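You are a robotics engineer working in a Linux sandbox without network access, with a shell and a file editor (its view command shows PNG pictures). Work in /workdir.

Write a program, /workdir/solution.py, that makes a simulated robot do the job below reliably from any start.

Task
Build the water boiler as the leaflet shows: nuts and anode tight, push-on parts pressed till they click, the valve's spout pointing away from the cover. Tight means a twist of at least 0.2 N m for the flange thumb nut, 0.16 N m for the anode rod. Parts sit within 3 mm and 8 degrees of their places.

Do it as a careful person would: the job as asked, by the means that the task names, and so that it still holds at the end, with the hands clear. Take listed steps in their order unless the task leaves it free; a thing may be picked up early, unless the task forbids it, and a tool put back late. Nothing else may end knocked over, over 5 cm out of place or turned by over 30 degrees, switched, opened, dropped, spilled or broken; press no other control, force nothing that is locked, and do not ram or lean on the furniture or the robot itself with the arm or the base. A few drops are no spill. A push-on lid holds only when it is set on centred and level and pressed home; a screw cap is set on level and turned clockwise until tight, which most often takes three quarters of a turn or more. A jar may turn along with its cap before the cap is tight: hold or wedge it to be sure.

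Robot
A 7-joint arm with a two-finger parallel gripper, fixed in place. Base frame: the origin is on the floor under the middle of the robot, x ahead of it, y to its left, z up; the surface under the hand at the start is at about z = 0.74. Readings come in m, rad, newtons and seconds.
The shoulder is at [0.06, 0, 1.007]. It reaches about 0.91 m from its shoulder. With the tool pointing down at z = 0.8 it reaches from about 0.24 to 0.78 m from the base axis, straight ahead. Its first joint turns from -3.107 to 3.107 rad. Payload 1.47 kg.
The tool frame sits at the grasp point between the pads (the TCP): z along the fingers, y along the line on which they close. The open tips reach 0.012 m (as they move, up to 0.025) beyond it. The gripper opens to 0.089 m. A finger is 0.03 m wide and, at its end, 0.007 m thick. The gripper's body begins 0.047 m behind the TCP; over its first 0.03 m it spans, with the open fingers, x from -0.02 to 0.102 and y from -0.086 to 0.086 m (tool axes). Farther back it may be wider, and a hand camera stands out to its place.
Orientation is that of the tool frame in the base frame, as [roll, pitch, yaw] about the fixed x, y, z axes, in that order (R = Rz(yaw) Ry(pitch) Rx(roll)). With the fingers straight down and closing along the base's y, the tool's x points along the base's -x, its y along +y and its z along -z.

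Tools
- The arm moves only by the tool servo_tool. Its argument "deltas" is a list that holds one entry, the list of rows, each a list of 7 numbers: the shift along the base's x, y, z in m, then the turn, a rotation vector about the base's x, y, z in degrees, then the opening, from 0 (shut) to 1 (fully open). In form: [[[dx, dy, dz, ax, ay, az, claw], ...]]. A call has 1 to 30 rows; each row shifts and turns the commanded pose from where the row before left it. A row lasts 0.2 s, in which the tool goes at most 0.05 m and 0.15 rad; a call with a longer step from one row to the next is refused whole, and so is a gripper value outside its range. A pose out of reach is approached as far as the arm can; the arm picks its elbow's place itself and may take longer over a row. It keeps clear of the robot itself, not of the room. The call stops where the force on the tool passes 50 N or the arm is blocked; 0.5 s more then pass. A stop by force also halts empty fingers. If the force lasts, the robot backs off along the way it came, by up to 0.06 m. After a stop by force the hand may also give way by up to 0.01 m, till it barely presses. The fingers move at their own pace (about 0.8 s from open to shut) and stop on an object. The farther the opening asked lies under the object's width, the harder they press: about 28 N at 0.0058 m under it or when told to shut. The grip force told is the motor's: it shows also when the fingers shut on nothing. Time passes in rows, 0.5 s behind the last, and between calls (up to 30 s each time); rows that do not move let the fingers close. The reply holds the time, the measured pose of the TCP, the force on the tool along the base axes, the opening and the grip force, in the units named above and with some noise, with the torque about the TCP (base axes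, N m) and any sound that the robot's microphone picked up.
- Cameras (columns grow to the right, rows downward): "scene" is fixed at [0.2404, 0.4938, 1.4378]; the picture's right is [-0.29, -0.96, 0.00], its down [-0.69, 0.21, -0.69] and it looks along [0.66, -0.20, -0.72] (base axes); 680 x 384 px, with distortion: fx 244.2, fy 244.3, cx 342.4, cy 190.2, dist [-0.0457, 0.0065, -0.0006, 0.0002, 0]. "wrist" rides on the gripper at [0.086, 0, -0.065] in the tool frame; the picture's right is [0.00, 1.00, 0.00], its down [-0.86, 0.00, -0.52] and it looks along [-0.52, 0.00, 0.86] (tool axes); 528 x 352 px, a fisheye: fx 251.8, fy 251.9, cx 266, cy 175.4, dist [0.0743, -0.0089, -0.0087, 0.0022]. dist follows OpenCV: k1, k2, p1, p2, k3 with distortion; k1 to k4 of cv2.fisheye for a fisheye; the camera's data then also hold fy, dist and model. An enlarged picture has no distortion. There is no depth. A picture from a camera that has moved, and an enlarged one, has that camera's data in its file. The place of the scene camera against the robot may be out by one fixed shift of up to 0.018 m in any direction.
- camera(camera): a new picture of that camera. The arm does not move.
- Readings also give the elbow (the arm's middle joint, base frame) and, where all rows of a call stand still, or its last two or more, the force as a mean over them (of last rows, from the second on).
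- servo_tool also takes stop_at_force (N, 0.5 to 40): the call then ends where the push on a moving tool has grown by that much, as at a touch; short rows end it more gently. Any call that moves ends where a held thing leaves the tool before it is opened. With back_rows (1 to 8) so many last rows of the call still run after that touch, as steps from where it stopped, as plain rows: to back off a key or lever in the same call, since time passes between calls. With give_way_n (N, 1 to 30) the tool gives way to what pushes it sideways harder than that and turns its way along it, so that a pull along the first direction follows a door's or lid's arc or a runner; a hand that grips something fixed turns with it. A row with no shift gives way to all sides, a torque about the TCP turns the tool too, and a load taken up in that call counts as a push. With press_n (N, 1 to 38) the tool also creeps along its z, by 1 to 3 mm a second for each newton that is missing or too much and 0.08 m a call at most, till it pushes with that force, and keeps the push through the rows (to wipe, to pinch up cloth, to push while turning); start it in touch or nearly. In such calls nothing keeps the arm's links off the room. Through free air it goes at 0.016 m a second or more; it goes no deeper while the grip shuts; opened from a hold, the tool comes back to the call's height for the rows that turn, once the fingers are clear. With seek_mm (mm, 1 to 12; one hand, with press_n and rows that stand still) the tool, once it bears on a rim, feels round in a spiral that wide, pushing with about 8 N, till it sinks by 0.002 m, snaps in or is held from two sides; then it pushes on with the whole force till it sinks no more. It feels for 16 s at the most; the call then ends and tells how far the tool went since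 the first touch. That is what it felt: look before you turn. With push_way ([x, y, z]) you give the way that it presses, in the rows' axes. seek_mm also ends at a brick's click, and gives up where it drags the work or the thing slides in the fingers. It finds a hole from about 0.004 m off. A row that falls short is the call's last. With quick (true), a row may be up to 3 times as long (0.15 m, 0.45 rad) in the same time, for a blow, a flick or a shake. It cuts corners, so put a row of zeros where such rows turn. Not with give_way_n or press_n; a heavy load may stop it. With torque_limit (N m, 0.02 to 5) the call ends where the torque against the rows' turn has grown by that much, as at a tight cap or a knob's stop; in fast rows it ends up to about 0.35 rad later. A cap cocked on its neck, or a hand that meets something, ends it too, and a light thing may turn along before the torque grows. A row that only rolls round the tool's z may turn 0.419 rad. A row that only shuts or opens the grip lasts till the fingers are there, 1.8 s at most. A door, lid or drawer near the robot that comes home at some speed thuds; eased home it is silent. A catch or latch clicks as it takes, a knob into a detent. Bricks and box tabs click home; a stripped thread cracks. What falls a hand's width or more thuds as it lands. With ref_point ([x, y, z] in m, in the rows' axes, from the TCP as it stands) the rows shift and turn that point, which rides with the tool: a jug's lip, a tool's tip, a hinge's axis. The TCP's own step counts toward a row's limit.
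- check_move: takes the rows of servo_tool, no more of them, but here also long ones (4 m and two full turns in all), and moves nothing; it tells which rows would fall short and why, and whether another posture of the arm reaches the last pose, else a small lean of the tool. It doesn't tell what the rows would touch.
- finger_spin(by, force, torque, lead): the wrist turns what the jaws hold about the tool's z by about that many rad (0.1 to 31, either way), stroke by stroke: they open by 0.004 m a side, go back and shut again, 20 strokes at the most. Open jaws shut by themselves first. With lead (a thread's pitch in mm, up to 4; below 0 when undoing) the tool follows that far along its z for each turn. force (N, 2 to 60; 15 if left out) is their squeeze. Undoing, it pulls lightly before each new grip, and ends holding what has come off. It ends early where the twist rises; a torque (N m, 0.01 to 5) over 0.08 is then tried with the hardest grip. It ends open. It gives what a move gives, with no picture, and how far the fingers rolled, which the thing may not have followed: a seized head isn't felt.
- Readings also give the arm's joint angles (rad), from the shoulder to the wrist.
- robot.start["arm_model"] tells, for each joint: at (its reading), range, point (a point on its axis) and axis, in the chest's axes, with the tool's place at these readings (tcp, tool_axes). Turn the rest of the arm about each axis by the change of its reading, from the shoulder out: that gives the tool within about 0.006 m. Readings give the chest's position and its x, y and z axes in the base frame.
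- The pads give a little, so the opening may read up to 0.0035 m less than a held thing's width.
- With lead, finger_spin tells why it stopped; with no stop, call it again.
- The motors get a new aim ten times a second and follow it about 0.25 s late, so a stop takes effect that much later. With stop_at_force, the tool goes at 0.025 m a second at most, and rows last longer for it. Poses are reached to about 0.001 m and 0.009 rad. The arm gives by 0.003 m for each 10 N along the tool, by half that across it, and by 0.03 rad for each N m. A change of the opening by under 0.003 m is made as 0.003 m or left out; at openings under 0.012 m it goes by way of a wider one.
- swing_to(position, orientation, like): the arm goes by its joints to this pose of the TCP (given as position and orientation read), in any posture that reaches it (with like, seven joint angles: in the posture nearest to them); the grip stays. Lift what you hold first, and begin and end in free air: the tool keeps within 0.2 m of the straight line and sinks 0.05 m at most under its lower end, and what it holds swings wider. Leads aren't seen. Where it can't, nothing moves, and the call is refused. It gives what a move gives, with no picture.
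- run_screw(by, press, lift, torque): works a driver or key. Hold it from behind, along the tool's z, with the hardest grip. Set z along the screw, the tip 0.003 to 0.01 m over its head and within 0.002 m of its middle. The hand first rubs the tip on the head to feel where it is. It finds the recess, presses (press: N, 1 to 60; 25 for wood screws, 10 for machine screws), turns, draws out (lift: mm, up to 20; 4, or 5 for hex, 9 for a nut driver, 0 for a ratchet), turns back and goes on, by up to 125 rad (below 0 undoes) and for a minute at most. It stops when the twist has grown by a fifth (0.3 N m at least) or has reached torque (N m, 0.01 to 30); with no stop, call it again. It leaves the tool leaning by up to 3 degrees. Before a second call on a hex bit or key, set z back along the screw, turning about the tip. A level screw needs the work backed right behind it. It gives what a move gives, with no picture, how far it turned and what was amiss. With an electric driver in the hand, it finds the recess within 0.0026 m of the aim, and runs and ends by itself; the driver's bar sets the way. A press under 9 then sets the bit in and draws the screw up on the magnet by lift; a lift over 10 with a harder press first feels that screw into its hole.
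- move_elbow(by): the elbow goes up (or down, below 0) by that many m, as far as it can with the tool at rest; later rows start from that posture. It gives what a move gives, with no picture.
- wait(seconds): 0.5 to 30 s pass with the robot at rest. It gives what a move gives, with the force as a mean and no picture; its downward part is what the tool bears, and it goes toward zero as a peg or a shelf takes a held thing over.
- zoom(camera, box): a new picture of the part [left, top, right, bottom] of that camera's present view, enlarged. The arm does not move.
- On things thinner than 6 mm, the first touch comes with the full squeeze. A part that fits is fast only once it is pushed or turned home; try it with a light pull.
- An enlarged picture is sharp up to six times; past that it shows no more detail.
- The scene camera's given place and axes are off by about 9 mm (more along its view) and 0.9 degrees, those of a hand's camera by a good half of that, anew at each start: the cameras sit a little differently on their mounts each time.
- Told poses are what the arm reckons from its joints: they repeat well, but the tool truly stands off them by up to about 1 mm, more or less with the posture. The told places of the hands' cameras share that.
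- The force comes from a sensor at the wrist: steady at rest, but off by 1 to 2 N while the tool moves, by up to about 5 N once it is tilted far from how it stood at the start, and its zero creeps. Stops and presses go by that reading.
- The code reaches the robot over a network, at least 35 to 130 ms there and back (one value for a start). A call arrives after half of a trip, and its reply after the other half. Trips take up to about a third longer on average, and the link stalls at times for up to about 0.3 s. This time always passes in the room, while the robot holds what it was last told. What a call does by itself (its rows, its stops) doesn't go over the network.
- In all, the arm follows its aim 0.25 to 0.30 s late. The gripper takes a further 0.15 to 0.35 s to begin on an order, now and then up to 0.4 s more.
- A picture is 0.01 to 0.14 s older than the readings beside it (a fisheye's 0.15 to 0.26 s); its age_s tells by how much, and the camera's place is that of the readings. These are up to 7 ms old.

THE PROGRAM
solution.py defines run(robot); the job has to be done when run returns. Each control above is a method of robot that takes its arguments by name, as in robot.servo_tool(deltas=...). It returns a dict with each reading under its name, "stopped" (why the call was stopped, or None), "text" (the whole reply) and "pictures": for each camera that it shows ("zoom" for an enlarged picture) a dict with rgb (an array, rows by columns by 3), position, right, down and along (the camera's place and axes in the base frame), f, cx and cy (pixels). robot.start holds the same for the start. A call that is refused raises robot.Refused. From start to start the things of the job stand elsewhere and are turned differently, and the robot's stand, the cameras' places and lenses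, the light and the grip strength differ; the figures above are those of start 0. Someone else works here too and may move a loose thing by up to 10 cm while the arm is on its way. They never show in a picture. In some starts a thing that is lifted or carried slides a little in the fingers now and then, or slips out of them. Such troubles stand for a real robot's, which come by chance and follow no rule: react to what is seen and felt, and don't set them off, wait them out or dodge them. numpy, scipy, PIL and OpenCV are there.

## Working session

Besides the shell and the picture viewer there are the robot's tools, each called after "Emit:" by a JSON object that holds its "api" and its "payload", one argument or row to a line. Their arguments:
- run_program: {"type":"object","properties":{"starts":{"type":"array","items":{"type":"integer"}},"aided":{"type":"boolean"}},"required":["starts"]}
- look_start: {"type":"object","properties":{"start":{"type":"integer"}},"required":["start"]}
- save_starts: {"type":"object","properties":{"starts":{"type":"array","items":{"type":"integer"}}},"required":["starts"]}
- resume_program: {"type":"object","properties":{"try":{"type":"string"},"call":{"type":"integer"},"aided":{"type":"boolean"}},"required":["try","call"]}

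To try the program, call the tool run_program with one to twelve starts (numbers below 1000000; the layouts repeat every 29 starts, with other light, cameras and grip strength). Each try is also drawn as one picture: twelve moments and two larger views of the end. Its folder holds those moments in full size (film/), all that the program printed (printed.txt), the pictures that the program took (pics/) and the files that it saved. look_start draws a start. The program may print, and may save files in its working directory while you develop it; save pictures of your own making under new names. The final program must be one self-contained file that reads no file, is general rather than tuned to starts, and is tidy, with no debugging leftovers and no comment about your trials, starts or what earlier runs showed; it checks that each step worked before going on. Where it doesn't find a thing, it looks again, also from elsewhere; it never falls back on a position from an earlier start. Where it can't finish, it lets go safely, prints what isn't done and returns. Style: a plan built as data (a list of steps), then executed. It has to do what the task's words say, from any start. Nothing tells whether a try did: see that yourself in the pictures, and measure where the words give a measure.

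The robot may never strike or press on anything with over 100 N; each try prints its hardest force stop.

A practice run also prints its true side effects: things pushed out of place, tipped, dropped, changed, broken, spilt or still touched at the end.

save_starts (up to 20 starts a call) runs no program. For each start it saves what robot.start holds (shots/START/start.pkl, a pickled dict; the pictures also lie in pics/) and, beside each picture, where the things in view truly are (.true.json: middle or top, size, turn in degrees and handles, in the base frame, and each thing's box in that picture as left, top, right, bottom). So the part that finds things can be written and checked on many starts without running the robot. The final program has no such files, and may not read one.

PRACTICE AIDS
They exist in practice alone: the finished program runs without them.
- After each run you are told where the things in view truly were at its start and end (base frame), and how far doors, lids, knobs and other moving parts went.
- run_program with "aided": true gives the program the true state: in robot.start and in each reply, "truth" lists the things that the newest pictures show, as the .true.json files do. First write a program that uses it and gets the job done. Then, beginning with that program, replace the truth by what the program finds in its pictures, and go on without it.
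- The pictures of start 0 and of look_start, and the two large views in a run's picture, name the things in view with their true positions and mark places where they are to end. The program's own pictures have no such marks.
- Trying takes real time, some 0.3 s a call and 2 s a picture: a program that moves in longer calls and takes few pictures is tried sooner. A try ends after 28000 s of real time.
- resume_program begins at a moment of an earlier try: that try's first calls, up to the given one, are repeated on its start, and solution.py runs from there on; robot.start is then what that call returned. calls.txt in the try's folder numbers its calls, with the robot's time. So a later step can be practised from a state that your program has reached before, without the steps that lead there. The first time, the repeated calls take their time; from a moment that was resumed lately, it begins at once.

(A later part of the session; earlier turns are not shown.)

```bash
cd /workdir && cat src/00_head.py src/10_solids.py src/20_parts.py src/40_arm.py
```

```text
"""Builds the water boiler of the leaflet with a 7-joint arm, a gripper and its wrist camera.

Things are found by their colours, measured by fitting their shapes to the edges in the
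pictures, and measured again in the fingers before they are put in their places.
Poses are 4 x 4 matrices in metres; the sizes of shapes are written in millimetres.
"""
import copy
import functools
import itertools
from dataclasses import dataclass, field

import cv2
import numpy as np
from scipy import ndimage
from scipy.optimize import least_squares
from scipy.spatial.transform import Rotation

MM = 0.001
DEG = np.pi / 180
UP = np.array([0.0, 0.0, 1.0])
TABLE_Z = 0.74


class Trouble(Exception):
    """A step did not go as planned."""


# ---------------------------------------------------------------- poses

def unit(v):
    v = np.asarray(v, float)
    return v / (np.linalg.norm(v, axis=-1, keepdims=True) + 1e-12)


def norm(v):
    return np.linalg.norm(v, axis=-1)


def wrap(angle):
    return (angle + np.pi) % (2 * np.pi) - np.pi


def heading(v):
    return np.arctan2(v[1], v[0])


def level(angle):
    """The level unit vector with this heading."""
    return np.array([np.cos(angle), np.sin(angle), 0.0])


def pose_of(position=(0, 0, 0), rotation=None):
    pose = np.eye(4)
    pose[:3, 3] = position
    if rotation is not None:
        pose[:3, :3] = rotation
    return pose


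def shift(x=0.0, y=0.0, z=0.0):
    return pose_of((x, y, z))


def turn(x=0.0, y=0.0, z=0.0):
    return pose_of(rotation=cv2.Rodrigues(np.array([x, y, z], float))[0])


def turn_about(point, rotation_vector):
    return shift(*point) @ turn(*rotation_vector) @ shift(*-np.asarray(point))


def inverse(pose):
    return pose_of(-pose[:3, :3].T @ pose[:3, 3], pose[:3, :3].T)


def apply(pose, points):
    return np.asarray(points) @ pose[:3, :3].T + pose[:3, 3]


def turn_between(start, end):
    """The rotation vector, in the base frame, that turns one pose into the other."""
    return Rotation.from_matrix(end[:3, :3] @ start[:3, :3].T).as_rotvec()


def angle_between(a, b):
    return np.arccos(np.clip(unit(a) @ unit(b), -1, 1))


def swing_onto(a, b):
    """The smallest rotation vector that takes direction a to direction b."""
    return unit(np.cross(a, b)) * angle_between(a, b)


def tilt(pose):
    """The angle of the pose's axis from upright."""
    return angle_between(pose[:3, 2], UP)


def summit(points):
    """The middle of the highest points."""
    return points[points[:, 2] > points[:, 2].max() - MM].mean(0)


def standing_at(x, y, z=TABLE_Z, yaw=0.0):
    return shift(x, y, z) @ turn(z=yaw)


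# ---------------------------------------------------------------- solids

class Lathe:
    """A turned solid: an outline of (radius, height) corners, anticlockwise, swept round z."""

    def __init__(self, colour, outline, place=None):
        self.colour = colour
        self.place = np.eye(4) if place is None else place
        self.back = np.linalg.inv(self.place)
        self.corners = np.array(outline, float) * MM
        self.steps = np.roll(self.corners, -1, axis=0) - self.corners
        self.normals = unit(self.steps[:, ::-1] * [1, -1])
        self.radius = self.corners[:, 0].max()
        self.low, self.high = self.corners[:, 1].min(), self.corners[:, 1].max()

    def hit(self, eye, rays):
        """How far along each ray the solid is first met; inf where it is missed."""
        o, d = apply(self.back, eye), rays @ self.back[:3, :3].T
        first = np.full(len(d), np.inf)
        flat_dd, flat_od, flat_oo = d[:, 0] ** 2 + d[:, 1] ** 2, d[:, :2] @ o[:2], o[:2] @ o[:2]
        near = flat_od ** 2 >= flat_dd * (flat_oo - self.radius ** 2)
        flat_dd, flat_od, rise = flat_dd[near], flat_od[near], d[near, 2]
        best = first[near]
        with np.errstate(all="ignore"):
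            for (r, z), (dr, dz) in zip(self.corners, self.steps):
                if abs(dz) < 1e-9:
                    t = (z - o[2]) / rise
                    along = (np.sqrt(flat_oo + 2 * t * flat_od + t * t * flat_dd) - r) / dr
                elif r > 0 or r + dr > 0:
                    r0, r1 = r + dr / dz * (o[2] - z), dr / dz * rise
                    a, b = flat_dd - r1 * r1, flat_od - r0 * r1
                    root = np.sqrt(b * b - a * (flat_oo - r0 * r0))
                    t = (-b - np.sign(dz) * root) / a
                    along = (o[2] + t * rise - z) / dz
                else:
                    continue
                best = np.where((t > 0) & (along >= 0) & (along <= 1) & (t < best), t, best)
        first[near] = best
        return first

    def edges(self, eye, gap):
        """Points on the rims and outlines seen from eye, with their tangents and outward normals."""
        o = apply(self.back, eye)
        found = []
        outward = unit(self.normals + np.roll(self.normals, 1, axis=0))
        for (r, z), (dr, dz), (nr, nz), (out_r, out_z) in zip(self.corners, self.steps, self.normals, outward):
            if r > 0:
                a = np.linspace(0, 2 * np.pi, max(10, int(2 * np.pi * r / gap)), endpoint=False)
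                c, s, one = np.cos(a), np.sin(a), np.ones_like(a)
                found.append(np.c_[r * c, r * s, z * one, -s, c, 0 * one, out_r * c, out_r * s, out_z * one])
            if nr > 0.9 and abs(dz) > 2 * gap:
                cosine = (nr * r + nz * (z - o[2])) / (nr * np.hypot(o[0], o[1]) + 1e-12)
                if abs(cosine) < 0.95:
                    t = np.linspace(0, 1, int(abs(dz) / gap) + 2)[1:-1, None]
                    for side in (-1, 1):
                        out = level(heading(o) + side * np.arccos(cosine))
                        rest = np.r_[unit(dr * out + dz * UP), nr * out + nz * UP]
                        found.append(np.c_[(r + t * dr) * out + (z + t * dz) * UP, np.tile(rest, (len(t), 1))])
        return placed_edges(self.place, np.vstack(found))

    def distance(self, points):
        """Distance of points from the solid's enclosing cylinder, below zero inside."""
        p = apply(self.back, points)
        return outside(np.hypot(p[..., 0], p[..., 1]) - self.radius, np.maximum(self.low - p[..., 2], p[..., 2] - self.high))

    def skin(self, gap):
        rings = []
        for (r, z), (dr, dz) in zip(self.corners, self.steps):
            for t in np.arange(0, 1, gap / np.hypot(dr, dz)):
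                a = np.linspace(0, 2 * np.pi, 4 * (int(np.pi * (r + t * dr) / 2 / gap) + 1), endpoint=False)
                rings.append(np.c_[(r + t * dr) * np.cos(a), (r + t * dr) * np.sin(a), np.full(len(a), z + t * dz)])
        return apply(self.place, np.vstack(rings))


class Block:
    """A box between two corners whose upright edges may be rounded."""

    def __init__(self, colour, low, high, rounding=0.0, place=None):
        self.colour = colour
        low, high = np.array(low, float) * MM, np.array(high, float) * MM
        self.place = (np.eye(4) if place is None else place) @ shift(*(low + high) / 2)
        self.back = inverse(self.place)
        self.half, self.rounding = np.abs(high - low) / 2, rounding * MM
        arc = np.linspace(0, np.pi / 2, 5) if rounding else [0.0]
        self.corners = np.array([np.sign(level((k + 0.5) * np.pi / 2))[:2] * (self.half[:2] - self.rounding)
                                 + self.rounding * level(a + k * np.pi / 2)[:2] for k in range(4) for a in arc])
        self.steps = np.roll(self.corners, -1, axis=0) - self.corners
        self.normals = np.c_[unit(self.steps[:, ::-1] * [1, -1]), np.zeros(len(self.steps))]
        self.faces = np.vstack([self.normals, UP, -UP])
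        self.offsets = np.r_[(self.normals[:, :2] * self.corners).sum(1), self.half[2], self.half[2]]

    def hit(self, eye, rays):
        o, d = apply(self.back, eye), rays @ self.back[:3, :3].T
        rate = d @ self.faces.T + 1e-15
        t = (self.offsets - self.faces @ o) / rate
        enter, leave = np.where(rate < 0, t, -np.inf).max(1), np.where(rate > 0, t, np.inf).min(1)
        return np.where((enter < leave) & (enter > 0), enter, np.inf)

    def edges(self, eye, gap):
        found = []

        def line(start, step, out):
            t = np.linspace(0, 1, max(1, int(norm(step) / gap)) + 2)[1:-1, None]
            found.append(np.c_[start + t * step, np.tile(np.r_[unit(step), unit(out)], (len(t), 1))])

        for k, (corner, step) in enumerate(zip(self.corners, self.steps)):
            for side in (-1, 1):
                line(np.r_[corner, side * self.half[2]], np.r_[step, 0], self.normals[k] + side * UP)
            if not self.rounding:
                line(np.r_[corner, -self.half[2]], 2 * self.half[2] * UP, self.normals[k] + self.normals[k - 1])
        return placed_edges(self.place, np.vstack(found))

    def distance(self, points):
        p = np.abs(apply(self.back, points)) - self.half
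        return outside(outside(p[..., 0] + self.rounding, p[..., 1] + self.rounding) - self.rounding, p[..., 2])

    def skin(self, gap):
        axes = [np.linspace(-h, h, int(np.ceil(2 * h / gap)) + 1) for h in self.half]
        grid = np.stack(np.meshgrid(*axes), -1).reshape(-1, 3)
        return apply(self.place, grid[(np.abs(grid) > self.half - 1e-9).any(1)])


def outside(a, b):
    """Signed distance from the corner region where both a and b are below zero."""
    return np.hypot(np.maximum(a, 0), np.maximum(b, 0)) + np.minimum(np.maximum(a, b), 0)


def placed_edges(pose, edges):
    return np.c_[apply(pose, edges[:, :3]), edges[:, 3:6] @ pose[:3, :3].T, edges[:, 6:] @ pose[:3, :3].T]


def rod(colour, radius, low, high, place=None, bevel=(0, 0)):
    """A cylinder, bevelled at its foot and top by the two sizes of bevel."""
    foot = [(radius - bevel[0], low), (radius, low + bevel[0])] if bevel[0] else [(radius, low)]
    top = [(radius, high - bevel[1]), (radius - bevel[1], high)] if bevel[1] else [(radius, high)]
    return Lathe(colour, [(0, low), *foot, *top, (0, high)], place)


def tube(colour, bore, radius, low, high, place=None, bevel=(0, 0)):
    """A ring whose bore is bevelled at its foot and top by the two sizes of bevel."""
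    foot = [(bore, low + bevel[0]), (bore + bevel[0], low)] if bevel[0] else [(bore, low)]
    top = [(bore + bevel[1], high), (bore, high - bevel[1])] if bevel[1] else [(bore, high)]
    return Lathe(colour, [*foot, (radius, low), (radius, high), *top], place)


def cup(colour, bore, depth, radius, high, bevel):
    """A cap that is open at its foot; its mouth and its top are bevelled by the two sizes of bevel."""
    return Lathe(colour, [(0, depth), (bore, depth), (bore, bevel[0]), (bore + bevel[0], 0), (radius, 0),
                          (radius, high - bevel[1]), (radius - bevel[1], high), (0, high)])


def hole(radius, height, place=None, colour="hole"):
    """The mouth of a hole in a top face."""
    return Lathe(colour, [(0, height - 0.1), (radius, height + 0.05), (0, height + 0.05)], place)


def at(x, y, z=0.0):
    return shift(x * MM, y * MM, z * MM)


class Shape:
    """Solids that make up one rigid thing."""

    def __init__(self, *solids):
        self.solids = solids
        self.skins = [s.skin(max(3 * MM, 0.1 * np.ptp(s.skin(0.05), axis=0).max())) for s in solids]
        self.skin = np.vstack(self.skins)
        self.middle = (self.skin.min(0) + self.skin.max(0)) / 2
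        self.reach = norm(self.skin - self.middle).max()
        self.is_round = all(isinstance(s, Lathe) and np.allclose(s.place, np.eye(4)) for s in solids)

    def cast(self, pose, eye, rays):
        """For rays from eye: how far the first solid is, and its index (-1 where none is met)."""
        eye, rays = apply(inverse(pose), eye), rays @ pose[:3, :3]
        far, which = np.full(len(rays), np.inf), np.full(len(rays), -1)
        near = norm(np.cross(rays, self.middle - eye)) < self.reach * 1.02
        if near.any():
            hits = np.array([s.hit(eye, rays[near]) for s in self.solids])
            far[near] = hits.min(0)
            which[near] = np.where(np.isfinite(hits.min(0)), hits.argmin(0), -1)
        return far, which

    def from_above(self, pose, places):
        """The height of the top over each (x, y), and the index of the solid there; 0 and -1 beside the shape."""
        eye = apply(pose, self.middle) + 30 * UP
        rays = unit(np.c_[places, np.full(len(places), pose[2, 3])] - eye)
        far, which = self.cast(pose, eye, rays)
        return np.where(which < 0, 0, eye[2] + np.minimum(far, 99) * rays[:, 2]), which

    def joined(self, other, pose):
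        """This shape with another one fixed to it."""
        added = [copy.copy(solid) for solid in other.solids]
        for solid in added:
            solid.place, solid.back = pose @ solid.place, solid.back @ inverse(pose)
        return Shape(*self.solids, *added)

    def edges(self, pose, eye, gap):
        eye = apply(inverse(pose), eye)
        return placed_edges(pose, np.vstack([s.edges(eye, gap) for s in self.solids]))

    def distance(self, pose, points):
        points = apply(inverse(pose), points)
        return np.min([s.distance(points) for s in self.solids], axis=0)


# ---------------------------------------------------------------- the hand

def tip_depth(width):
    """How far the finger tips reach beyond the TCP; they swing on an arc as they close."""
    return np.sqrt(0.055 ** 2 - (width / 2 - 0.009) ** 2) - 0.0299


def hand_solids(width):
    """The fingers, knuckles, body, camera and wrist in the tool frame, at an opening."""
    half, tip = width / MM / 2, tip_depth(width) / MM
    solids = []
    for s in (-1, 1):
        solids += [Block("finger", (-16.2, s * (half - 0.2), tip - 43), (16.2, s * (half + 7.2), tip + 0.2)),
                   Block("finger", (-10, s * half, tip - 43), (10, s * (half + 14), tip - 9)),
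                   Block("link", (-15, s * (half + 1), tip - 75), (15, s * (half + 21), tip - 39)),
                   Block("link", (-10, s * (half + 10), -85), (10, s * (half + 35), tip - 50)),
                   Block("link", (-9, s * 50, -90), (9, s * (half * 0.65 + 58), tip - 62))]
    return solids + [Block("body", (-20, -52, -100), (32, 52, -47)), Block("body", (-38, -52, -190), (38, 52, -100)),
                     Block("body", (-58, -19, -122), (-30, 19, -82)), Block("unseen", (38, -8, -130), (80, 8, -90)),
                     Block("unseen", (72, -17, -102), (112, 17, -62)), rod("unseen", 43, -300, -190)]


class Hand:
    """The hand at an opening: what its camera sees of it, and points on its tips, fingers and the rest."""

    def __init__(self, width):
        solids = hand_solids(width)
        self.shape = Shape(*[s for s in solids if s.colour != "unseen"])
        self.fingers = np.vstack([s.skin(4 * MM) for s in solids if s.colour == "finger"])
        self.rest = np.vstack([s.skin(11 * MM) for s in solids if s.colour != "finger"])
        self.tips = np.array([(x, side * (width / 2 + y), tip_depth(width))
                              for x in np.linspace(-16, 16, 9) * MM for y in (0, 7 * MM) for side in (-1, 1)])


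def hand_at(width, known=functools.lru_cache(maxsize=200)(Hand)):
    return known(round(2 * width / MM) * MM / 2)


# ---------------------------------------------------------------- the things on the table

FLANGE, ANODE_BOSS, LAMP_HOLDER, HOT_PIPE, COLD_PIPE = (-70, 0), (52, 20), (52, -60), (122, 50), (122, -50)
BOLT_SQUARE = [(-42, -42), (42, 42), (-42, 42), (42, -42)]
STUDS = [(FLANGE[0] + x, FLANGE[1] + y) for x, y in BOLT_SQUARE]

SHAPES = {
    "tank": Shape(
        Block("white", (-160, -90, 0), (160, 90, 100), 24.7), hole(20.7, 100, at(*FLANGE)),
        tube("steel", 30.9, 33.8, 100.15, 105, at(*FLANGE)),
        tube("steel", 8.4, 13.9, 100.15, 107, at(*ANODE_BOSS)), hole(8.3, 106.8, at(*ANODE_BOSS)),
        tube("black", 7, 9.9, 100.15, 110, at(*LAMP_HOLDER)), hole(6.9, 109.8, at(*LAMP_HOLDER), "black"),
        *[rod("copper", 9.9, 100.15, 134, at(*pipe), (0, 1.6)) for pipe in (HOT_PIPE, COLD_PIPE)],
        *[rod("steel", 6.8, 100.15, 112.3, at(*stud)) for stud in STUDS],
        *[rod("steel", 3.95, 112.45, 144, at(*stud), (0, 1)) for stud in STUDS]),
    "gasket": Shape(tube("black", 21.55, 28.9, 0, 12, None, (0, 1.9))),
    "element": Shape(
        Block("steel", (-56, -56, 69.3), (56, 56, 72.3)), rod("copper", 17, 0, 69.1), rod("brass", 16.9, 72.45, 94.3),
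        hole(3.7, 94.3), *[hole(4.8, 72.3, at(*bolt)) for bolt in BOLT_SQUARE]),
    "bush": Shape(tube("brown", 4.9, 8.85, 0.3, 12)),
    "nut": Shape(tube("brass", 4.4, 13.3, 4.4, 14), tube("brass", 4.4, 8, 0, 4.25), hole(4.3, 13.8)),
    "anode": Shape(rod("zinc", 7.5, 0, 76, None, (1.5, 0)), rod("brass", 14.6, 76.15, 89)),
    "thermostat": Shape(rod("copper", 3, 0, 85, None, (1, 0)), rod("grey", 18.5, 85.15, 105, None, (0, 1)),
                        rod("steel", 3.7, 105.15, 137, None, (0, 0.8))),
    "anode cap": Shape(cup("green", 15.3, 23, 19, 26, (1.5, 1.8))),
    "cover": Shape(Block("grey", (-62.8, -62.8, 0), (62.8, 62.8, 64.5)), rod("grey", 24, 64.65, 78), hole(5.6, 78)),
    "lamp": Shape(rod("black", 5.5, 0, 10, None, (1, 0)), rod("orange", 8.8, 10.15, 25, None, (0, 3))),
    "knob": Shape(cup("black", 4, 11, 17.1, 18, (1.8, 2.7))),
    "blue collar": Shape(tube("blue", 10.8, 18, 0, 11, None, (0.9, 1))),
    "red collar": Shape(tube("red", 10.8, 18, 0, 11, None, (0.9, 1))),
    "pipe cap": Shape(cup("white", 10.3, 19, 15.1, 26, (2, 3))),
    "valve": Shape(rod("brass", 15, 0, 42, None, (0, 1.5)), rod("black", 10.9, 42.15, 56, None, (0, 2)),
                   rod("brass", 4.4, 14, 30, at(0, 0, 31.5) @ turn(y=90 * DEG))),
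    "rack": Shape(Block("wood", (-89, -27.5, 0), (89, 27.5, 90)),
                  hole(3.5, 90, at(-59.4, 0)), hole(8, 90, at(5.4, 0)), hole(6, 90, at(62.4, 0))),
    "stand": Shape(Block("wood", (-50, -50, 0), (50, 50, 75)), hole(20, 75)),
    "leaflet": Shape(Block("white", (0, -211, 0), (1.5, 211, 300), place=turn(y=25 * DEG)),
                     Block("table", (-14, -211, 0), (-0.5, 211, 0.1))),
}

# How a thing can lie: the angle of its axis from upright and its roll about that axis, in degrees.
UPRIGHT, UPSIDE_DOWN, ON_SIDE = (0, 0), (180, 0), (90, 0)
RESTS = {
    "element": [UPRIGHT, (60.5, 0), (150.6, 0), UPSIDE_DOWN],
    "anode": [(84.6, 0), UPSIDE_DOWN],
    "thermostat": [ON_SIDE, (79.7, 0)],
    "valve": [(90, 70), (90, -70), UPRIGHT, UPSIDE_DOWN],
    **dict.fromkeys(["nut", "anode cap", "cover", "lamp", "knob", "pipe cap"], [UPRIGHT, ON_SIDE, UPSIDE_DOWN]),
    **dict.fromkeys(["gasket", "bush", "blue collar", "red collar"], [UPRIGHT, ON_SIDE]),
    **dict.fromkeys(["tank", "rack", "stand", "leaflet"], [UPRIGHT]),
}


def resting(shape, rest):
    """The pose of a thing that lies in this way on the plane z = 0, with its middle over the origin."""
    pose = turn(y=rest[0] * DEG) @ turn(z=rest[1] * DEG)
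    middle = apply(pose, shape.middle * UP)
    return shift(-middle[0], -middle[1], -apply(pose, shape.skin)[:, 2].min()) @ pose


# ---------------------------------------------------------------- the arm

FULL_OPENING = 0.0887
MAST = np.array([-0.11, 0.17])
WRIST = np.array([0, 0, -0.247])
STILL = np.zeros(6)
GIVE = np.array([0.2, 0.2, 0.45]) * MM   # how far the arm yields to a newton


def hand_down(yaw, lean=0.0):
    """The tool pointing down with its camera toward yaw; lean swings the fingers to the camera's side."""
    return turn(z=yaw) @ turn(x=np.pi) @ turn(y=lean)


class Kinematics:
    """The arm's joints, kept with the elbow up and with little twist in the upper arm and forearm."""

    TWIST = np.array([0, 0, 1, 0, 0.25, 0, 0])

    def __init__(self, start):
        model, chest = start["arm_model"], np.array(start["chest position"])
        self.reading, self.limits = np.array(model["at"]), np.array(model["range"])
        self.points, self.axes = np.array(model["point"]) + chest, unit(model["axis"])
        self.tool = pose_of(np.array(model["tcp"]) + chest, Rotation.from_matrix(np.array(model["tool_axes"]).T).as_matrix())
        self.shoulder = self.points[0]
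        self.limits[3, 1] += 0.08   # the elbow needs less to spare where it folds
        self.limits[0, 1] = 1.9     # beyond this the shoulder meets the mast

    def forward(self, joints):
        """The tool's pose, and a point and the axis of each joint."""
        turns = Rotation.from_rotvec(self.axes * (joints - self.reading)[:, None]).as_matrix()
        rotation, offset, points, axes = np.eye(3), np.zeros(3), np.empty((7, 3)), np.empty((7, 3))
        for k in range(7):
            points[k], axes[k] = rotation @ self.points[k] + offset, rotation @ self.axes[k]
            rotation = rotation @ turns[k]
            offset = points[k] - rotation @ self.points[k]
        return pose_of(offset, rotation) @ self.tool, points, axes

    def solve(self, pose, spare=0.12):
        """Joint angles that reach the pose with so many radians to spare, or None."""
        behind = apply(pose, WRIST) - self.shoulder
        if not 0.1 + spare / 3 < norm(behind) < 0.74:
            return None
        joints = np.array([heading(behind), 0.1, 0, 1.5, 0, 1.3, 0])
        joints[6] = heading(self.forward(joints)[0][:3, :3].T @ pose[:3, 0])
        for _ in range(25):
            reached, points, axes = self.forward(joints)
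            miss = np.r_[pose[:3, 3] - reached[:3, 3], 0.3 * turn_between(reached, pose)]
            if norm(miss) < 2e-4:
                break
            left, gains, right = np.linalg.svd(np.vstack([np.cross(axes, reached[:3, 3] - points).T, 0.3 * axes.T]))
            step, idle = right[:6].T @ (left.T @ miss * gains / (gains ** 2 + 1e-4)), right[6]
            step -= 0.6 * idle * (idle @ (self.TWIST * (joints + step))) / (idle @ (self.TWIST * idle) + 0.02)
            joints += step * min(1, 0.5 / np.abs(step).max())
        else:
            return None
        joints[6] = wrap(joints[6])
        room = np.r_[joints - self.limits[:, 0], self.limits[:, 1] - joints, joints[3] - 0.47, joints[5] + 1.32,
                     3 * (norm(points[3, :2] - MAST) - 0.07)]
        return joints if room.min() > spare else None

    def overreach(self, pose):
        """The level shift that brings a pose well within the length of the arm."""
        behind = apply(pose, WRIST) - self.shoulder
        length = np.hypot(behind @ pose[:3, 2], norm(np.cross(behind, pose[:3, 2])) - 0.076)
        return -1.2 * max(length - 0.641, 0) * level(heading(behind))

    def forearm(self, joints):
        """Points on the wrist's housing and the forearm, but for those by the shoulder, which the robot minds itself."""
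        _, points, axes = self.forward(joints)
        back = axes[4] * np.sign(axes[4] @ (points[3] - points[4]))
        ways = (0.045 * axes[5], -0.045 * axes[5], *np.outer(np.arange(5), 0.06 * back))
        skin = np.vstack([ball(points[4] + way, 0.05) for way in ways])
        return skin[norm(skin[:, :2] - self.shoulder[:2]) > 0.11]


class Arm:
    """The robot's controls, with a record of where the tool is and where it is aimed."""

    def __init__(self, robot):
        self.robot, self.kinematics = robot, Kinematics(robot.start)
        self.lens = robot.start["pictures"]["wrist"]
        self.heard, self.tint, self.free_force = "", np.zeros(3), np.zeros(3)
        self.note(robot.start)
        self.aim, self.doubt = self.pose, 1.0
        self.opening = min(self.width, FULL_OPENING)
        self.told_mount = self.mount = inverse(self.pose) @ camera_pose(self.lens)

    def note(self, reply):
        self.reply, self.stopped = reply, reply["stopped"]
        self.pose = pose_of(reply["position"], Rotation.from_euler("xyz", reply["orientation"]).as_matrix())
        self.joints, self.width = np.array(reply["joint angles"]), reply["gripper_width"]
        self.force, self.torque = np.array(reply["force"]), np.array(reply["wrist_torque"])
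        self.heard += reply["text"]

    def call(self, control, **arguments):
        try:
            self.note(getattr(self.robot, control)(**arguments))
        except self.robot.Refused as refusal:
            raise Trouble(f"{control} was refused ({refusal})") from refusal

    def lose_aim(self):
        """After a touch the robot has set its own aim; take the reading till free moves tell better."""
        self.aim, self.doubt = self.pose, 4.0

    def rows(self, rows, **options):
        claw = float(np.clip(self.opening / FULL_OPENING, 0, 1))
        self.call("servo_tool", deltas=[[[*map(float, row), claw] for row in rows]], **options)

    def move(self, *poses, step=0.025, rest=1, free=True, **options):
        """Moves the tool straight through the poses; returns False if it did not get there."""
        rows, goal = [], poses[-1]
        for last, pose in zip([self.aim, *poses], poses):
            way, rotation = pose[:3, 3] - last[:3, 3], turn_between(last, pose)
            count = int(max(1, np.ceil(norm(way) / step), np.ceil(norm(rotation) / 0.14)))
            rows += [np.r_[way, rotation / DEG] / count] * count
        rows += [STILL] * rest
        for first in range(0, len(rows), 30):
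            gripped = self.reply["finger_force"] > 1.5
            self.rows(rows[first:first + 30], **options)
            if self.stopped or "out of reach" in self.reply["text"] or gripped and self.reply["finger_force"] < 0.8:
                break
        if self.stopped or norm(self.pose[:3, 3] - goal[:3, 3]) > 4 * MM or norm(turn_between(self.pose, goal)) > 3 * DEG:
            self.lose_aim()
            return False
        self.aim = goal
        if free and self.doubt:
            share = self.doubt / (self.doubt + 1)
            self.aim = pose_of(goal[:3, 3] + share * (self.pose[:3, 3] - goal[:3, 3]),
                               (turn(*share * turn_between(goal, self.pose)) @ goal)[:3, :3])
            self.doubt = share
        return True

    def nudge(self, way):
        """Shifts the aim of a tool that bears on something."""
        self.rows([np.r_[way, 0, 0, 0], STILL, STILL])

    def weigh(self):
        """Comes to rest in free air and takes the force there as the zero for what follows."""
        self.rows([STILL, STILL])
        self.free_force = self.force

    @property
    def push(self):
        return self.force - self.free_force

    def relax(self):
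        """Gives way till the tool hardly pushes on anything."""
        for _ in range(5):
            if norm(self.push * [1, 1, 0.5]) > 3:
                self.nudge(self.push * GIVE)
        self.lose_aim()

    def swing(self, goal, joints):
        """Goes by the joints to the goal; returns False if that was refused or stopped."""
        angles = Rotation.from_matrix(goal[:3, :3]).as_euler("xyz")
        try:
            self.call("swing_to", position=goal[:3, 3].tolist(), orientation=angles.tolist(), like=joints.tolist())
        except Trouble:
            return False
        self.aim, self.doubt = goal, 0.0
        if self.stopped or norm(self.pose[:3, 3] - goal[:3, 3]) > 3 * MM:
            self.lose_aim()
        return not self.stopped

    def raise_elbow(self):
        """Near the robot the elbow sinks aside as the hand turns, till it would meet the body."""
        for _ in range(3):
            if self.joints[1] < -0.2 and abs(self.joints[2]) > 0.3:
                self.call("move_elbow", by=0.2)

    def fingers(self, opening):
        self.opening = float(np.clip(opening, 0, FULL_OPENING))
        self.rows([STILL])

    def look(self, points):
        """An enlarged picture of the wrist camera that holds these points."""
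        local = apply(inverse(self.pose @ self.mount), points)
        local[:, 2] = np.maximum(local[:, 2], 0.01)
        lens = self.lens
        matrix = np.array([[lens["f"], 0, lens["cx"]], [0, lens["fy"], lens["cy"]], [0, 0, 1]])
        pixels = cv2.fisheye.projectPoints(local[None], np.zeros(3), np.zeros(3), matrix, np.array(lens["dist"], float))[0][0]
        size = np.array(lens["rgb"].shape[1::-1])
        half = np.minimum(np.maximum(np.ptp(pixels, axis=0) / 2, 45), size / 2)
        centre = np.clip((pixels.min(0) + pixels.max(0)) / 2, half, size - half)
        return self.enlarge([*(centre - half), *(centre + half)])

    def enlarge(self, box):
        reply = self.robot.zoom(camera="wrist", box=[float(side) for side in box])
        self.heard += reply["text"]
        return Picture(reply["pictures"]["zoom"], self.told_mount, self.mount, self.width, self.tint)


def ball(centre, radius, ways=unit([w for w in itertools.product((-1, 0, 1), repeat=3) if any(w)])):
    """Points that stand for a ball."""
    return centre + radius * ways
```

```bash
cd /workdir && cat src/65_scene.py src/70_plan.py
```

```text
# ---------------------------------------------------------------- what is where

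STOCK = {"tank": 1, "leaflet": 1, "cover": 1, "element": 1, "rack": 1, "stand": 1, "thermostat": 1, "blue collar": 1,
         "red collar": 1, "anode cap": 1, "anode": 1, "valve": 1, "gasket": 1, "knob": 1, "pipe cap": 1, "lamp": 1,
         "bush": 4, "nut": 4}
PARTS = set(STOCK) - {"tank", "leaflet", "rack", "stand"}
RODS = {"anode", "thermostat"}
PEGS = RODS | {"lamp"}
SURE, FAIR, FAINT = 0.7, 0.48, 0.3


def is_toppled(kind, pose):
    return kind not in PEGS | {"valve"} and tilt(pose) > 20 * DEG


@dataclass(eq=False)
class Thing:
    """Something on the table. While its trust is zero it is lost, and its pose is where it was last seen."""
    kind: str
    shape: Shape
    pose: np.ndarray = None
    trust: float = 0.0
    disturbed: bool = False                      # whether it may have turned over unseen
    misses: list = field(default_factory=list)   # tool poses at which taking it has failed

    @property
    def middle(self):
        return apply(self.pose, self.shape.middle)

    @property
    def skin(self):
        return apply(self.pose, self.shape.skin)

    @property
    def is_doubtful(self):
        """Whether a look from above is not enough to tell how it lies."""
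        return self.kind in PARTS and (self.disturbed or self.trust < SURE or self.kind in RODS or is_toppled(self.kind, self.pose))


@functools.lru_cache(maxsize=100)
def top_of(shape, pose_numbers):
    """The cells under a posed shape, and its heights there."""
    pose = np.reshape(pose_numbers, (4, 4))
    cells = cell_of(apply(pose, shape.skin))
    window = tuple(slice(low, high + 1) for low, high in zip(cells.min(0), cells.max(0)))
    cells = np.moveaxis(np.mgrid[window], 0, -1)
    return window, shape.from_above(pose, place_of(cells.reshape(-1, 2)))[0].reshape(cells.shape[:2])


class Relief:
    """The heights of all that the hand has to keep clear of, cell by cell."""

    def __init__(self, ground, solids):
        self.heights, self.widened = ground.copy(), {}
        for shape, pose in solids:
            window, heights = top_of(shape, tuple(pose.flat))
            self.heights[window] = np.maximum(self.heights[window], np.rint(heights / MM))

    def room(self, points, margin):
        """How high each point is over all that lies within margin mm of it sideways."""
        if margin not in self.widened:
            size = 2 * round(margin * MM / CELL) + 1
            self.widened[margin] = cv2.dilate(self.heights, cv2.getStructuringElement(cv2.MORPH_ELLIPSE, (size, size)))
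        cells = cell_of(points)
        return points[..., 2] - self.widened[margin][cells[..., 0], cells[..., 1]] * MM

    def crowding(self, tool, opening):
        """A cost that is 0 where the hand has ample room and grows to infinity where it would touch."""
        hand, cost = hand_at(opening), 0.0
        for points, gap, margins in ((hand.fingers, 1.8 * MM, (8, 6, 4, 2)), (hand.rest, 5 * MM, (16, 10, 6, 4))):
            points = apply(tool, points)
            cost += next((c for c, m in zip((0, 0.3, 0.8, 2), margins) if self.room(points, m).min() > gap), np.inf)
        return cost

    def hides(self, point, eye):
        way = eye - point
        return self.room(point + np.outer(np.arange(0.02, norm(way), 0.005), unit(way)), 2).min() < 0


class Scene:
    """The table and the things on it."""

    def __init__(self, shoulder):
        self.shoulder = shoulder
        self.things = [Thing(kind, SHAPES[kind]) for kind, count in STOCK.items() for _ in range(count)]
        self.tank, self.mirages = self.things[0], []   # mirages: points at which a closer look found nothing
        self.inland, self.area, self.ground = None, np.ones(GRID, bool), np.full(GRID, TABLE_Z / MM + 280, np.int16)

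    def set_table(self, corners):
        """Takes all that lies well beyond the table's far sides as wall, and the robot's column as a post."""
        table = cells_inside(corners)
        self.inland, self.area = distance_to_zero(table), distance_to_zero(1 - table) < 0.03
        sides = np.roll(corners, -1, axis=0) - corners
        front = np.abs(((self.shoulder[:2] - corners) * unit(sides)[:, ::-1] * [1, -1]).sum(1)).argmin()
        opened = np.roll(corners, -front, axis=0)
        opened[:2] += unit(opened[1] - opened[2])
        beyond = distance_to_zero(1 - cells_inside(opened))
        self.ground = np.select([beyond > 0.2, beyond > 0], [1500, TABLE_Z / MM + 30], TABLE_Z / MM).astype(np.int16)
        cv2.circle(self.ground, tuple(map(int, cell_of(self.shoulder)[::-1])), round(0.085 / CELL), 1150, -1)

    def of_kind(self, kind):
        return [thing for thing in self.things if thing.kind == kind]

    def solids(self, *but, lost=False):
        return [(t.shape, t.pose) for t in self.things if t.pose is not None and t not in but and (t.trust or lost)]

    def relief(self, *but):
        return Relief(self.ground, self.solids(*but, lost=True))

    def is_taken(self, thing, pose):
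        """Whether a known thing fills much of the space that this thing would need."""
        core = apply(pose, thing.shape.middle + 0.8 * (thing.shape.skin[::3] - thing.shape.middle))
        return any((other.shape.distance(other.pose, core) < -MM).mean() > 0.25
                   for other in self.things if other.trust and {thing.kind, other.kind} != {"element", "stand"})

    def is_worth_a_look(self, point):
        return norm((point - self.shoulder)[:2]) < 1.0 and all(norm(point - mirage) > 0.025 for mirage in self.mirages)

    def offers(self, view, thing, count):
        """Poses at which the pictures show a lost thing, each with its trust, the likeliest first."""
        guesses = [guess for rest in RESTS[thing.kind] for guess in view.guesses(thing, rest, self.area, count)
                   if thing.kind not in PARTS or self.is_worth_a_look(apply(guess[1], thing.shape.middle))]
        slack, best = 3 + min(thing.shape.reach / MM / 20, 7), max([0] + [score for score, _ in guesses])
        fits = [measure(view.pictures, thing, pose, self.solids(), slack) for score, pose in guesses if score > 0.45 * best]
        return sorted(fits, key=lambda fit: 0.2 * is_toppled(thing.kind, fit[0]) - fit[1])

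    def search(self, pictures, kinds=STOCK, least=FAIR):
        """Looks for lost things in pictures taken from above; the surest finds are booked first."""
        view, offers = TopView(pictures), {}
        for shape, pose in self.solids():
            view.explain(shape, pose)
        for choosy, kind in itertools.product((True, False), STOCK):
            lost = [thing for thing in self.of_kind(kind) if kind in kinds and not thing.trust]
            key = kind, len(self.solids())
            if lost and key not in offers:
                offers[key] = self.offers(view, lost[0], len(lost) + 2)
            for pose, trust in offers.get(key, []):
                doubtful = SHAPES[kind].reach < 0.08 and (trust < SURE or is_toppled(kind, pose))
                if lost and trust > least and not (choosy and doubtful) and not self.is_taken(lost[0], pose):
                    lost.sort(key=lambda t: 1 if t.pose is None else norm(t.pose[:3, 3] - pose[:3, 3]))
                    thing = lost.pop(0)
                    thing.pose, thing.trust, thing.disturbed = pose, trust, thing.pose is not None
                    view.explain(thing.shape, pose)

    def refresh(self, pictures):
        """Checks the things in pictures from above, and looks for those that have gone."""
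        gone = {}
        for thing in (thing for thing in self.things if thing.trust):
            showing = [p for p in pictures if p.sees(thing.skin[::7], self.solids(thing)).mean() > 0.75]
            if showing:
                pose, trust = measure(showing, thing, thing.pose, self.solids(thing), 3)
                if trust < max(0.4, 0.7 * thing.trust):
                    gone[thing] = thing.trust
                elif thing.shape.reach < 0.1 or norm(pose[:3, 3] - thing.pose[:3, 3]) > 5 * MM:
                    thing.pose = pose
        for thing in gone:
            thing.trust = 0.0
        self.search(pictures, set(STOCK) - PARTS)
        for thing, trust in gone.items():
            if thing.kind not in PARTS and not thing.trust:   # it has not moved, but something lies on it
                thing.trust = trust
        self.search(pictures, PARTS)

    def surprises(self, pictures, thing):
        return [Surprise(picture, self.solids(thing), self.inland > 0) for picture in pictures]

    def suspect(self, pictures, thing):
        """Books a lost part, with little trust, at the likeliest spot where its colours are not accounted for."""
        spots = [spot for surprise in self.surprises(pictures, thing) for spot in surprise.spots(thing.shape)
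                 if self.is_worth_a_look(spot[1])]
        if spots:
            thing.pose, thing.trust = shift(*max(spots, key=lambda spot: spot[0])[1] - thing.shape.middle), 0.1

    def free_spots(self, thing):
        """Places on the table that are easy to reach and have room all round, the best first."""
        rise = self.relief(thing).heights * MM - TABLE_Z
        room = np.minimum.reduce([distance_to_zero(rise < 0.003), distance_to_zero(rise < 0.05) - 0.035, self.inland - 0.03])
        cells = np.argwhere(room[::10, ::10] > 0.7 * thing.shape.reach + 0.005) * 10
        places = place_of(cells)
        cost = (np.maximum(thing.shape.reach + 0.05 - room[tuple(cells.T)], 0) * 10 + norm(places - thing.middle[:2])
                + np.maximum(np.abs(norm(places - self.shoulder[:2]) - 0.5) - 0.08, 0) * 6)
        spots = []
        for place in places[np.argsort(cost)[:700]]:
            if all(norm(place - spot) > 0.1 for spot in spots):
                spots.append(place)
        return spots[:8]


# ---------------------------------------------------------------- the plan

@dataclass(frozen=True)
class Step:
    """A part and its place on the tank. Heights are those of the part's foot over the tank's, in mm."""
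    part: str
    place: tuple
    entry: float      # where the part first meets what takes it
    captive: float    # from where on it cannot fall off any more
    loose: float      # how far it slides without being fastened
    home: float       # where it ends
    fastening: str = "lay"
    torque: float = 0.0   # N m
    pitch: float = 0.0    # mm
    turns: int = 24       # how many turns about its axis are as good as each other

    def pose(self, height, yaw=0.0):
        return at(*self.place, height) @ turn(z=yaw)

    @property
    def has_spout(self):
        return self.turns == 1

    def has_entered(self, height):
        return height < self.loose + min(5, (self.entry - self.loose) / 2)


PLAN = [
    Step("gasket", FLANGE, 106, 103, 100, 100),
    Step("element", FLANGE, 113, 66, 43, 43, turns=4),
    *[Step("bush", stud, 144, 137, 116, 116) for stud in STUDS],
    *[Step("nut", stud, 144, 139, 135, 128, "screw", torque=0.3, pitch=1.25) for stud in STUDS],
    Step("anode", ANODE_BOSS, 107, 75, 44, 33.5, "screw", torque=0.25, pitch=1.75),
    Step("thermostat", FLANGE, 137.5, 90, 54.5, 53.5, "click"),
    Step("anode cap", ANODE_BOSS, 122.5, 112, 101, 100, "click"),
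    Step("cover", FLANGE, 191, 108, 101, 100, "click", turns=4),
    Step("lamp", LAMP_HOLDER, 110, 105, 101, 100.5, "click"),
    Step("knob", FLANGE, 191, 185, 181, 180, "click"),
    Step("blue collar", COLD_PIPE, 134, 132.5, 100, 100),
    Step("red collar", HOT_PIPE, 134, 132.5, 100, 100),
    Step("pipe cap", HOT_PIPE, 134, 126, 116.5, 115.5, "click"),
    Step("valve", COLD_PIPE, 134, 124, 119, 114, "click", turns=1),
]
HOVER = 22   # mm over the entry, where a part and its place are measured

# The solids that a part is held by, if not its first one.
HANDLES = {"element": [1, 2], "anode": [1], "thermostat": [1], "cover": [1], "lamp": [0, 1], "valve": [0, 1]}
# Height and opening at which the finger tips press on parts that have something standing in their middle.
PRESS_SPOTS = {"thermostat": (0.105, 0.015), "cover": (0.078, 0.02)}
RINGS = {"gasket", "bush", "blue collar", "red collar"}   # these fit either way up


def head_of(kind):
    """The topmost solid that a part is held by."""
    return SHAPES[kind].solids[HANDLES.get(kind, [0])[-1]]


# ---------------------------------------------------------------- choosing a grasp

APPROACH, RELEASE_GAP = 0.06, 0.009
PAD_SPOTS = np.array(list(itertools.product((0, 4, -4, 8, -8, 11, -11, 14, -14), (*np.arange(-10.5, 8), 9, 11, 14)))) * MM


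@dataclass
class Grasp:
    cost: float
    grip: np.ndarray     # the part's pose in the tool frame
    target: np.ndarray   # where the part is let go
    width: float
    opening: float


def pinches(kind, pose):
    """The ways to pinch a part: the line of closing, the width, and points that the pads may bear on, 1 mm apart."""
    shape, axis = SHAPES[kind], pose[:3, 2]
    across = unit(np.cross(UP, axis)) if abs(axis[2]) < 0.99 else pose[:3, 0]
    ring = np.array([np.cos(a) * across + np.sin(a) * np.cross(axis, across) for a in np.arange(36) * 10 * DEG])
    if kind == "element" and abs(axis[2]) < 0.6:
        plate = shape.solids[0]
        edge = max((level(k * np.pi / 2) for k in range(4)), key=lambda way: way @ pose[2, :3])
        line = apply(pose @ plate.place, np.outer(plate.half[0] - np.arange(25) * MM, edge))
        yield from ((side * axis, 2 * plate.half[2], line) for side in (-1, 1))
    for solid in (shape.solids[k] for k in HANDLES.get(kind, [0])):
        line = apply(pose, np.outer(np.arange(solid.low + MM / 2, solid.high, MM), UP))
        yield from ((way, 2 * solid.radius, line) for way in ring if abs(way[2]) < 0.51)
        for low, high in {(solid.low, solid.high), (0.0, 2 * shape.middle[2])}:
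            if abs(axis[2]) < 0.3 and high - low < 0.07:
                radius = 0.9 * (solid.radius if low else min(s.radius for s in shape.solids[:2]))
                for skew in (0, 10, -10, 20, -20) if kind == "lamp" and not low else (0,):
                    way = apply(turn(z=skew * DEG), axis)
                    width = np.ptp(apply(pose, shape.skin) @ way) if skew else high - low
                    yield from ((side * way, width, apply(pose, (low + high) / 2 * UP) + radius * ring) for side in (-1, 1))


class GraspPlanner:
    """Finds a grasp with which the hand can both take a thing and let it go at one of the targets."""

    def __init__(self, arm, relief, thing, targets, slant=(-50, 60), headroom=APPROACH):
        """slant holds the least and most lean of the tool at a target, in degrees; below zero the camera is on
        the low side. headroom is the height from which the tool has to come straight down there."""
        self.arm, self.relief, self.thing, self.targets = arm, relief, thing, targets
        self.slant, self.headroom = np.array(slant) * DEG, max(headroom, APPROACH)
        self.strains = {}

    def strain(self, tool, headroom):
        """A cost for the arm's posture at a pose that it comes to from straight above."""
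        key = (headroom, *np.rint(tool[:3, 3] / 0.01), *np.rint(tool[:3, 1:3].ravel() * 20))
        if key not in self.strains:
            solve, self.strains[key] = self.arm.kinematics.solve, np.inf
            low = solve(tool)
            if low is not None and self.relief.room(self.arm.kinematics.forearm(low), 16).min(initial=1) > 0.01:
                high = solve(shift(z=headroom) @ tool)
                if high is not None and np.abs(high - low).max() < 1.2:
                    self.strains[key] = (1.5 * (solve(shift(z=max(TABLE_Z + 0.19 - tool[2, 3], 0)) @ tool) is None)
                                         + 0.05 * low[6] ** 2 + Kinematics.TWIST @ low ** 2
                                         + 2 * max(0.9 - low[3], low[3] - 2.7, abs(low[6]) - 2.6, -0.5 - low[5], 0)
                                         + 8 * max(low[0] - 1.55, 0))
        return self.strains[key]

    def cost_at(self, part, grip, opening, headroom=APPROACH):
        tool = part @ inverse(grip)
        cost = self.relief.crowding(tool, opening)
        if np.isfinite(cost):
            eye = apply(tool, self.arm.mount[:3, 3]) + 0.05 * UP
            cost += self.strain(tool, headroom) + self.relief.hides(apply(tool, 0.02 * UP), eye)
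        return cost

    def best_target(self, grip, width):
        """The lowest cost of letting go with a grip, and the target that has it."""
        costs = [self.cost_at(target, grip, width + RELEASE_GAP, self.headroom) + 0.002 * k for k, target in enumerate(self.targets)]
        return min(costs), self.targets[np.argmin(costs)]

    def attitudes(self):
        """The tool's turns that are worth trying, each with a first cost."""
        for closing, width, bearing in pinches(self.thing.kind, self.thing.pose):
            down = unit(closing * closing[2] - UP)
            for lean in np.r_[-60:61:10, -15:16:10] * DEG:
                tool = pose_of(bearing.mean(0), np.column_stack([np.cross(closing, down), closing, down])) @ turn(y=lean)
                there = self.targets[0] @ inverse(self.thing.pose) @ tool
                slant = np.arctan2(there[2, 0], -there[2, 2])
                if self.slant[0] - DEG < slant < self.slant[1] + DEG and abs(there[2, 1]) < 0.55:
                    endwise = abs(closing @ self.thing.pose[:3, 2])
                    missed = sum(norm(turn_between(miss, tool)) < 30 * DEG for miss in self.thing.misses)
                    cost = lean ** 2 + 2.5 * abs(slant) + 6 * closing[2] ** 2 + endwise * (31 - 30 * endwise) + 2 * missed
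                    if self.thing.kind == "valve" and tilt(self.thing.pose) < 20 * DEG:
                        cost += 2 * abs(closing @ self.thing.pose[:3, 0])   # the fingers keep well clear of the spout
                    yield cost, tool, width, bearing

    def grips(self, attitude, width, bearing):
        """Grips in one attitude, by where on the pads the part is held, each with a cost; the firmest first."""
        thing, tips = self.thing, np.vstack([hand_at(width).tips, hand_at(width + 0.008).tips])
        origins = np.c_[-PAD_SPOTS[:, 0], np.zeros(len(PAD_SPOTS)), PAD_SPOTS[:, 1] - tip_depth(width)]
        on_pad = apply(inverse(attitude), bearing) - origins[:, None]
        inset = np.minimum(15 * MM - np.abs(on_pad[..., 0]), tip_depth(width) - on_pad[..., 2])
        firmness = np.clip(inset / (4 * MM), 0, 1).sum(1)
        tips = apply(attitude, tips + origins[:, None])
        shut, wide = thing.shape.distance(thing.pose, tips).reshape(len(tips), 2, -1).min(2).T
        good = (firmness > 1.5) & (shut > -0.6 * MM) & (wide > 1.8 * MM)
        for move in (np.eye(4), self.targets[0] @ inverse(thing.pose)):
            good &= self.relief.room(apply(move, tips), 2).min(1) > 1.8 * MM
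        costs = 8 / np.clip(firmness, 0.1, 14) + (PAD_SPOTS[:, 0] / 0.014) ** 2 + 0.1 * np.abs(PAD_SPOTS[:, 1]) / 0.014
        good = [k for k in np.argsort(costs) if good[k]]
        columns = [[k for k in good if PAD_SPOTS[k, 0] == x] for x in set(PAD_SPOTS[good, 0])]
        for k in sorted((k for column in columns for k in column[:7:3]), key=costs.__getitem__):
            yield costs[k], inverse(attitude @ shift(*origins[k])) @ thing.pose

    def spares_part(self, grip, width, opening):
        """Whether the hand meets the part with nothing but its pads, also on its way down to it and up from it."""
        shape, shut, wide = self.thing.shape, hand_at(width), hand_at(opening)
        lifts = np.array([lift * (grip @ inverse(pose))[:3, 2] for pose in (self.thing.pose, self.targets[0])
                          for lift in np.arange(0, 0.02 + shape.reach, 0.012)])[:, None]
        return (shape.distance(grip, shut.fingers).min() > -0.6 * MM and shape.distance(grip, shut.rest).min() > 4 * MM
                and shape.distance(grip, wide.fingers[::3] + lifts).min() > 1.8 * MM
                and shape.distance(grip, wide.rest[::2] + lifts).min() > 4 * MM)

    def best(self):
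        best, found = None, 0
        for first_cost, attitude, width, bearing in sorted(self.attitudes(), key=lambda option: option[0]):
            if best and (first_cost + 0.6 > best.cost or found > 40):
                break
            for grip_cost, grip in self.grips(attitude, width, bearing):
                taking, opening = min((self.cost_at(self.thing.pose, grip, width + gap) + extra, width + gap)
                                      for gap, extra in ((0.016, 0), (0.008, 0.6)))
                cost = first_cost + grip_cost + taking
                if cost >= (best.cost if best else np.inf) or not self.spares_part(grip, width, opening):
                    continue
                leaving, target = self.best_target(grip, width)
                if np.isfinite(leaving):
                    found += 1
                    if not best or cost + leaving < best.cost:
                        best = Grasp(cost + leaving, grip, target, width, opening)
                    break
        return best
```

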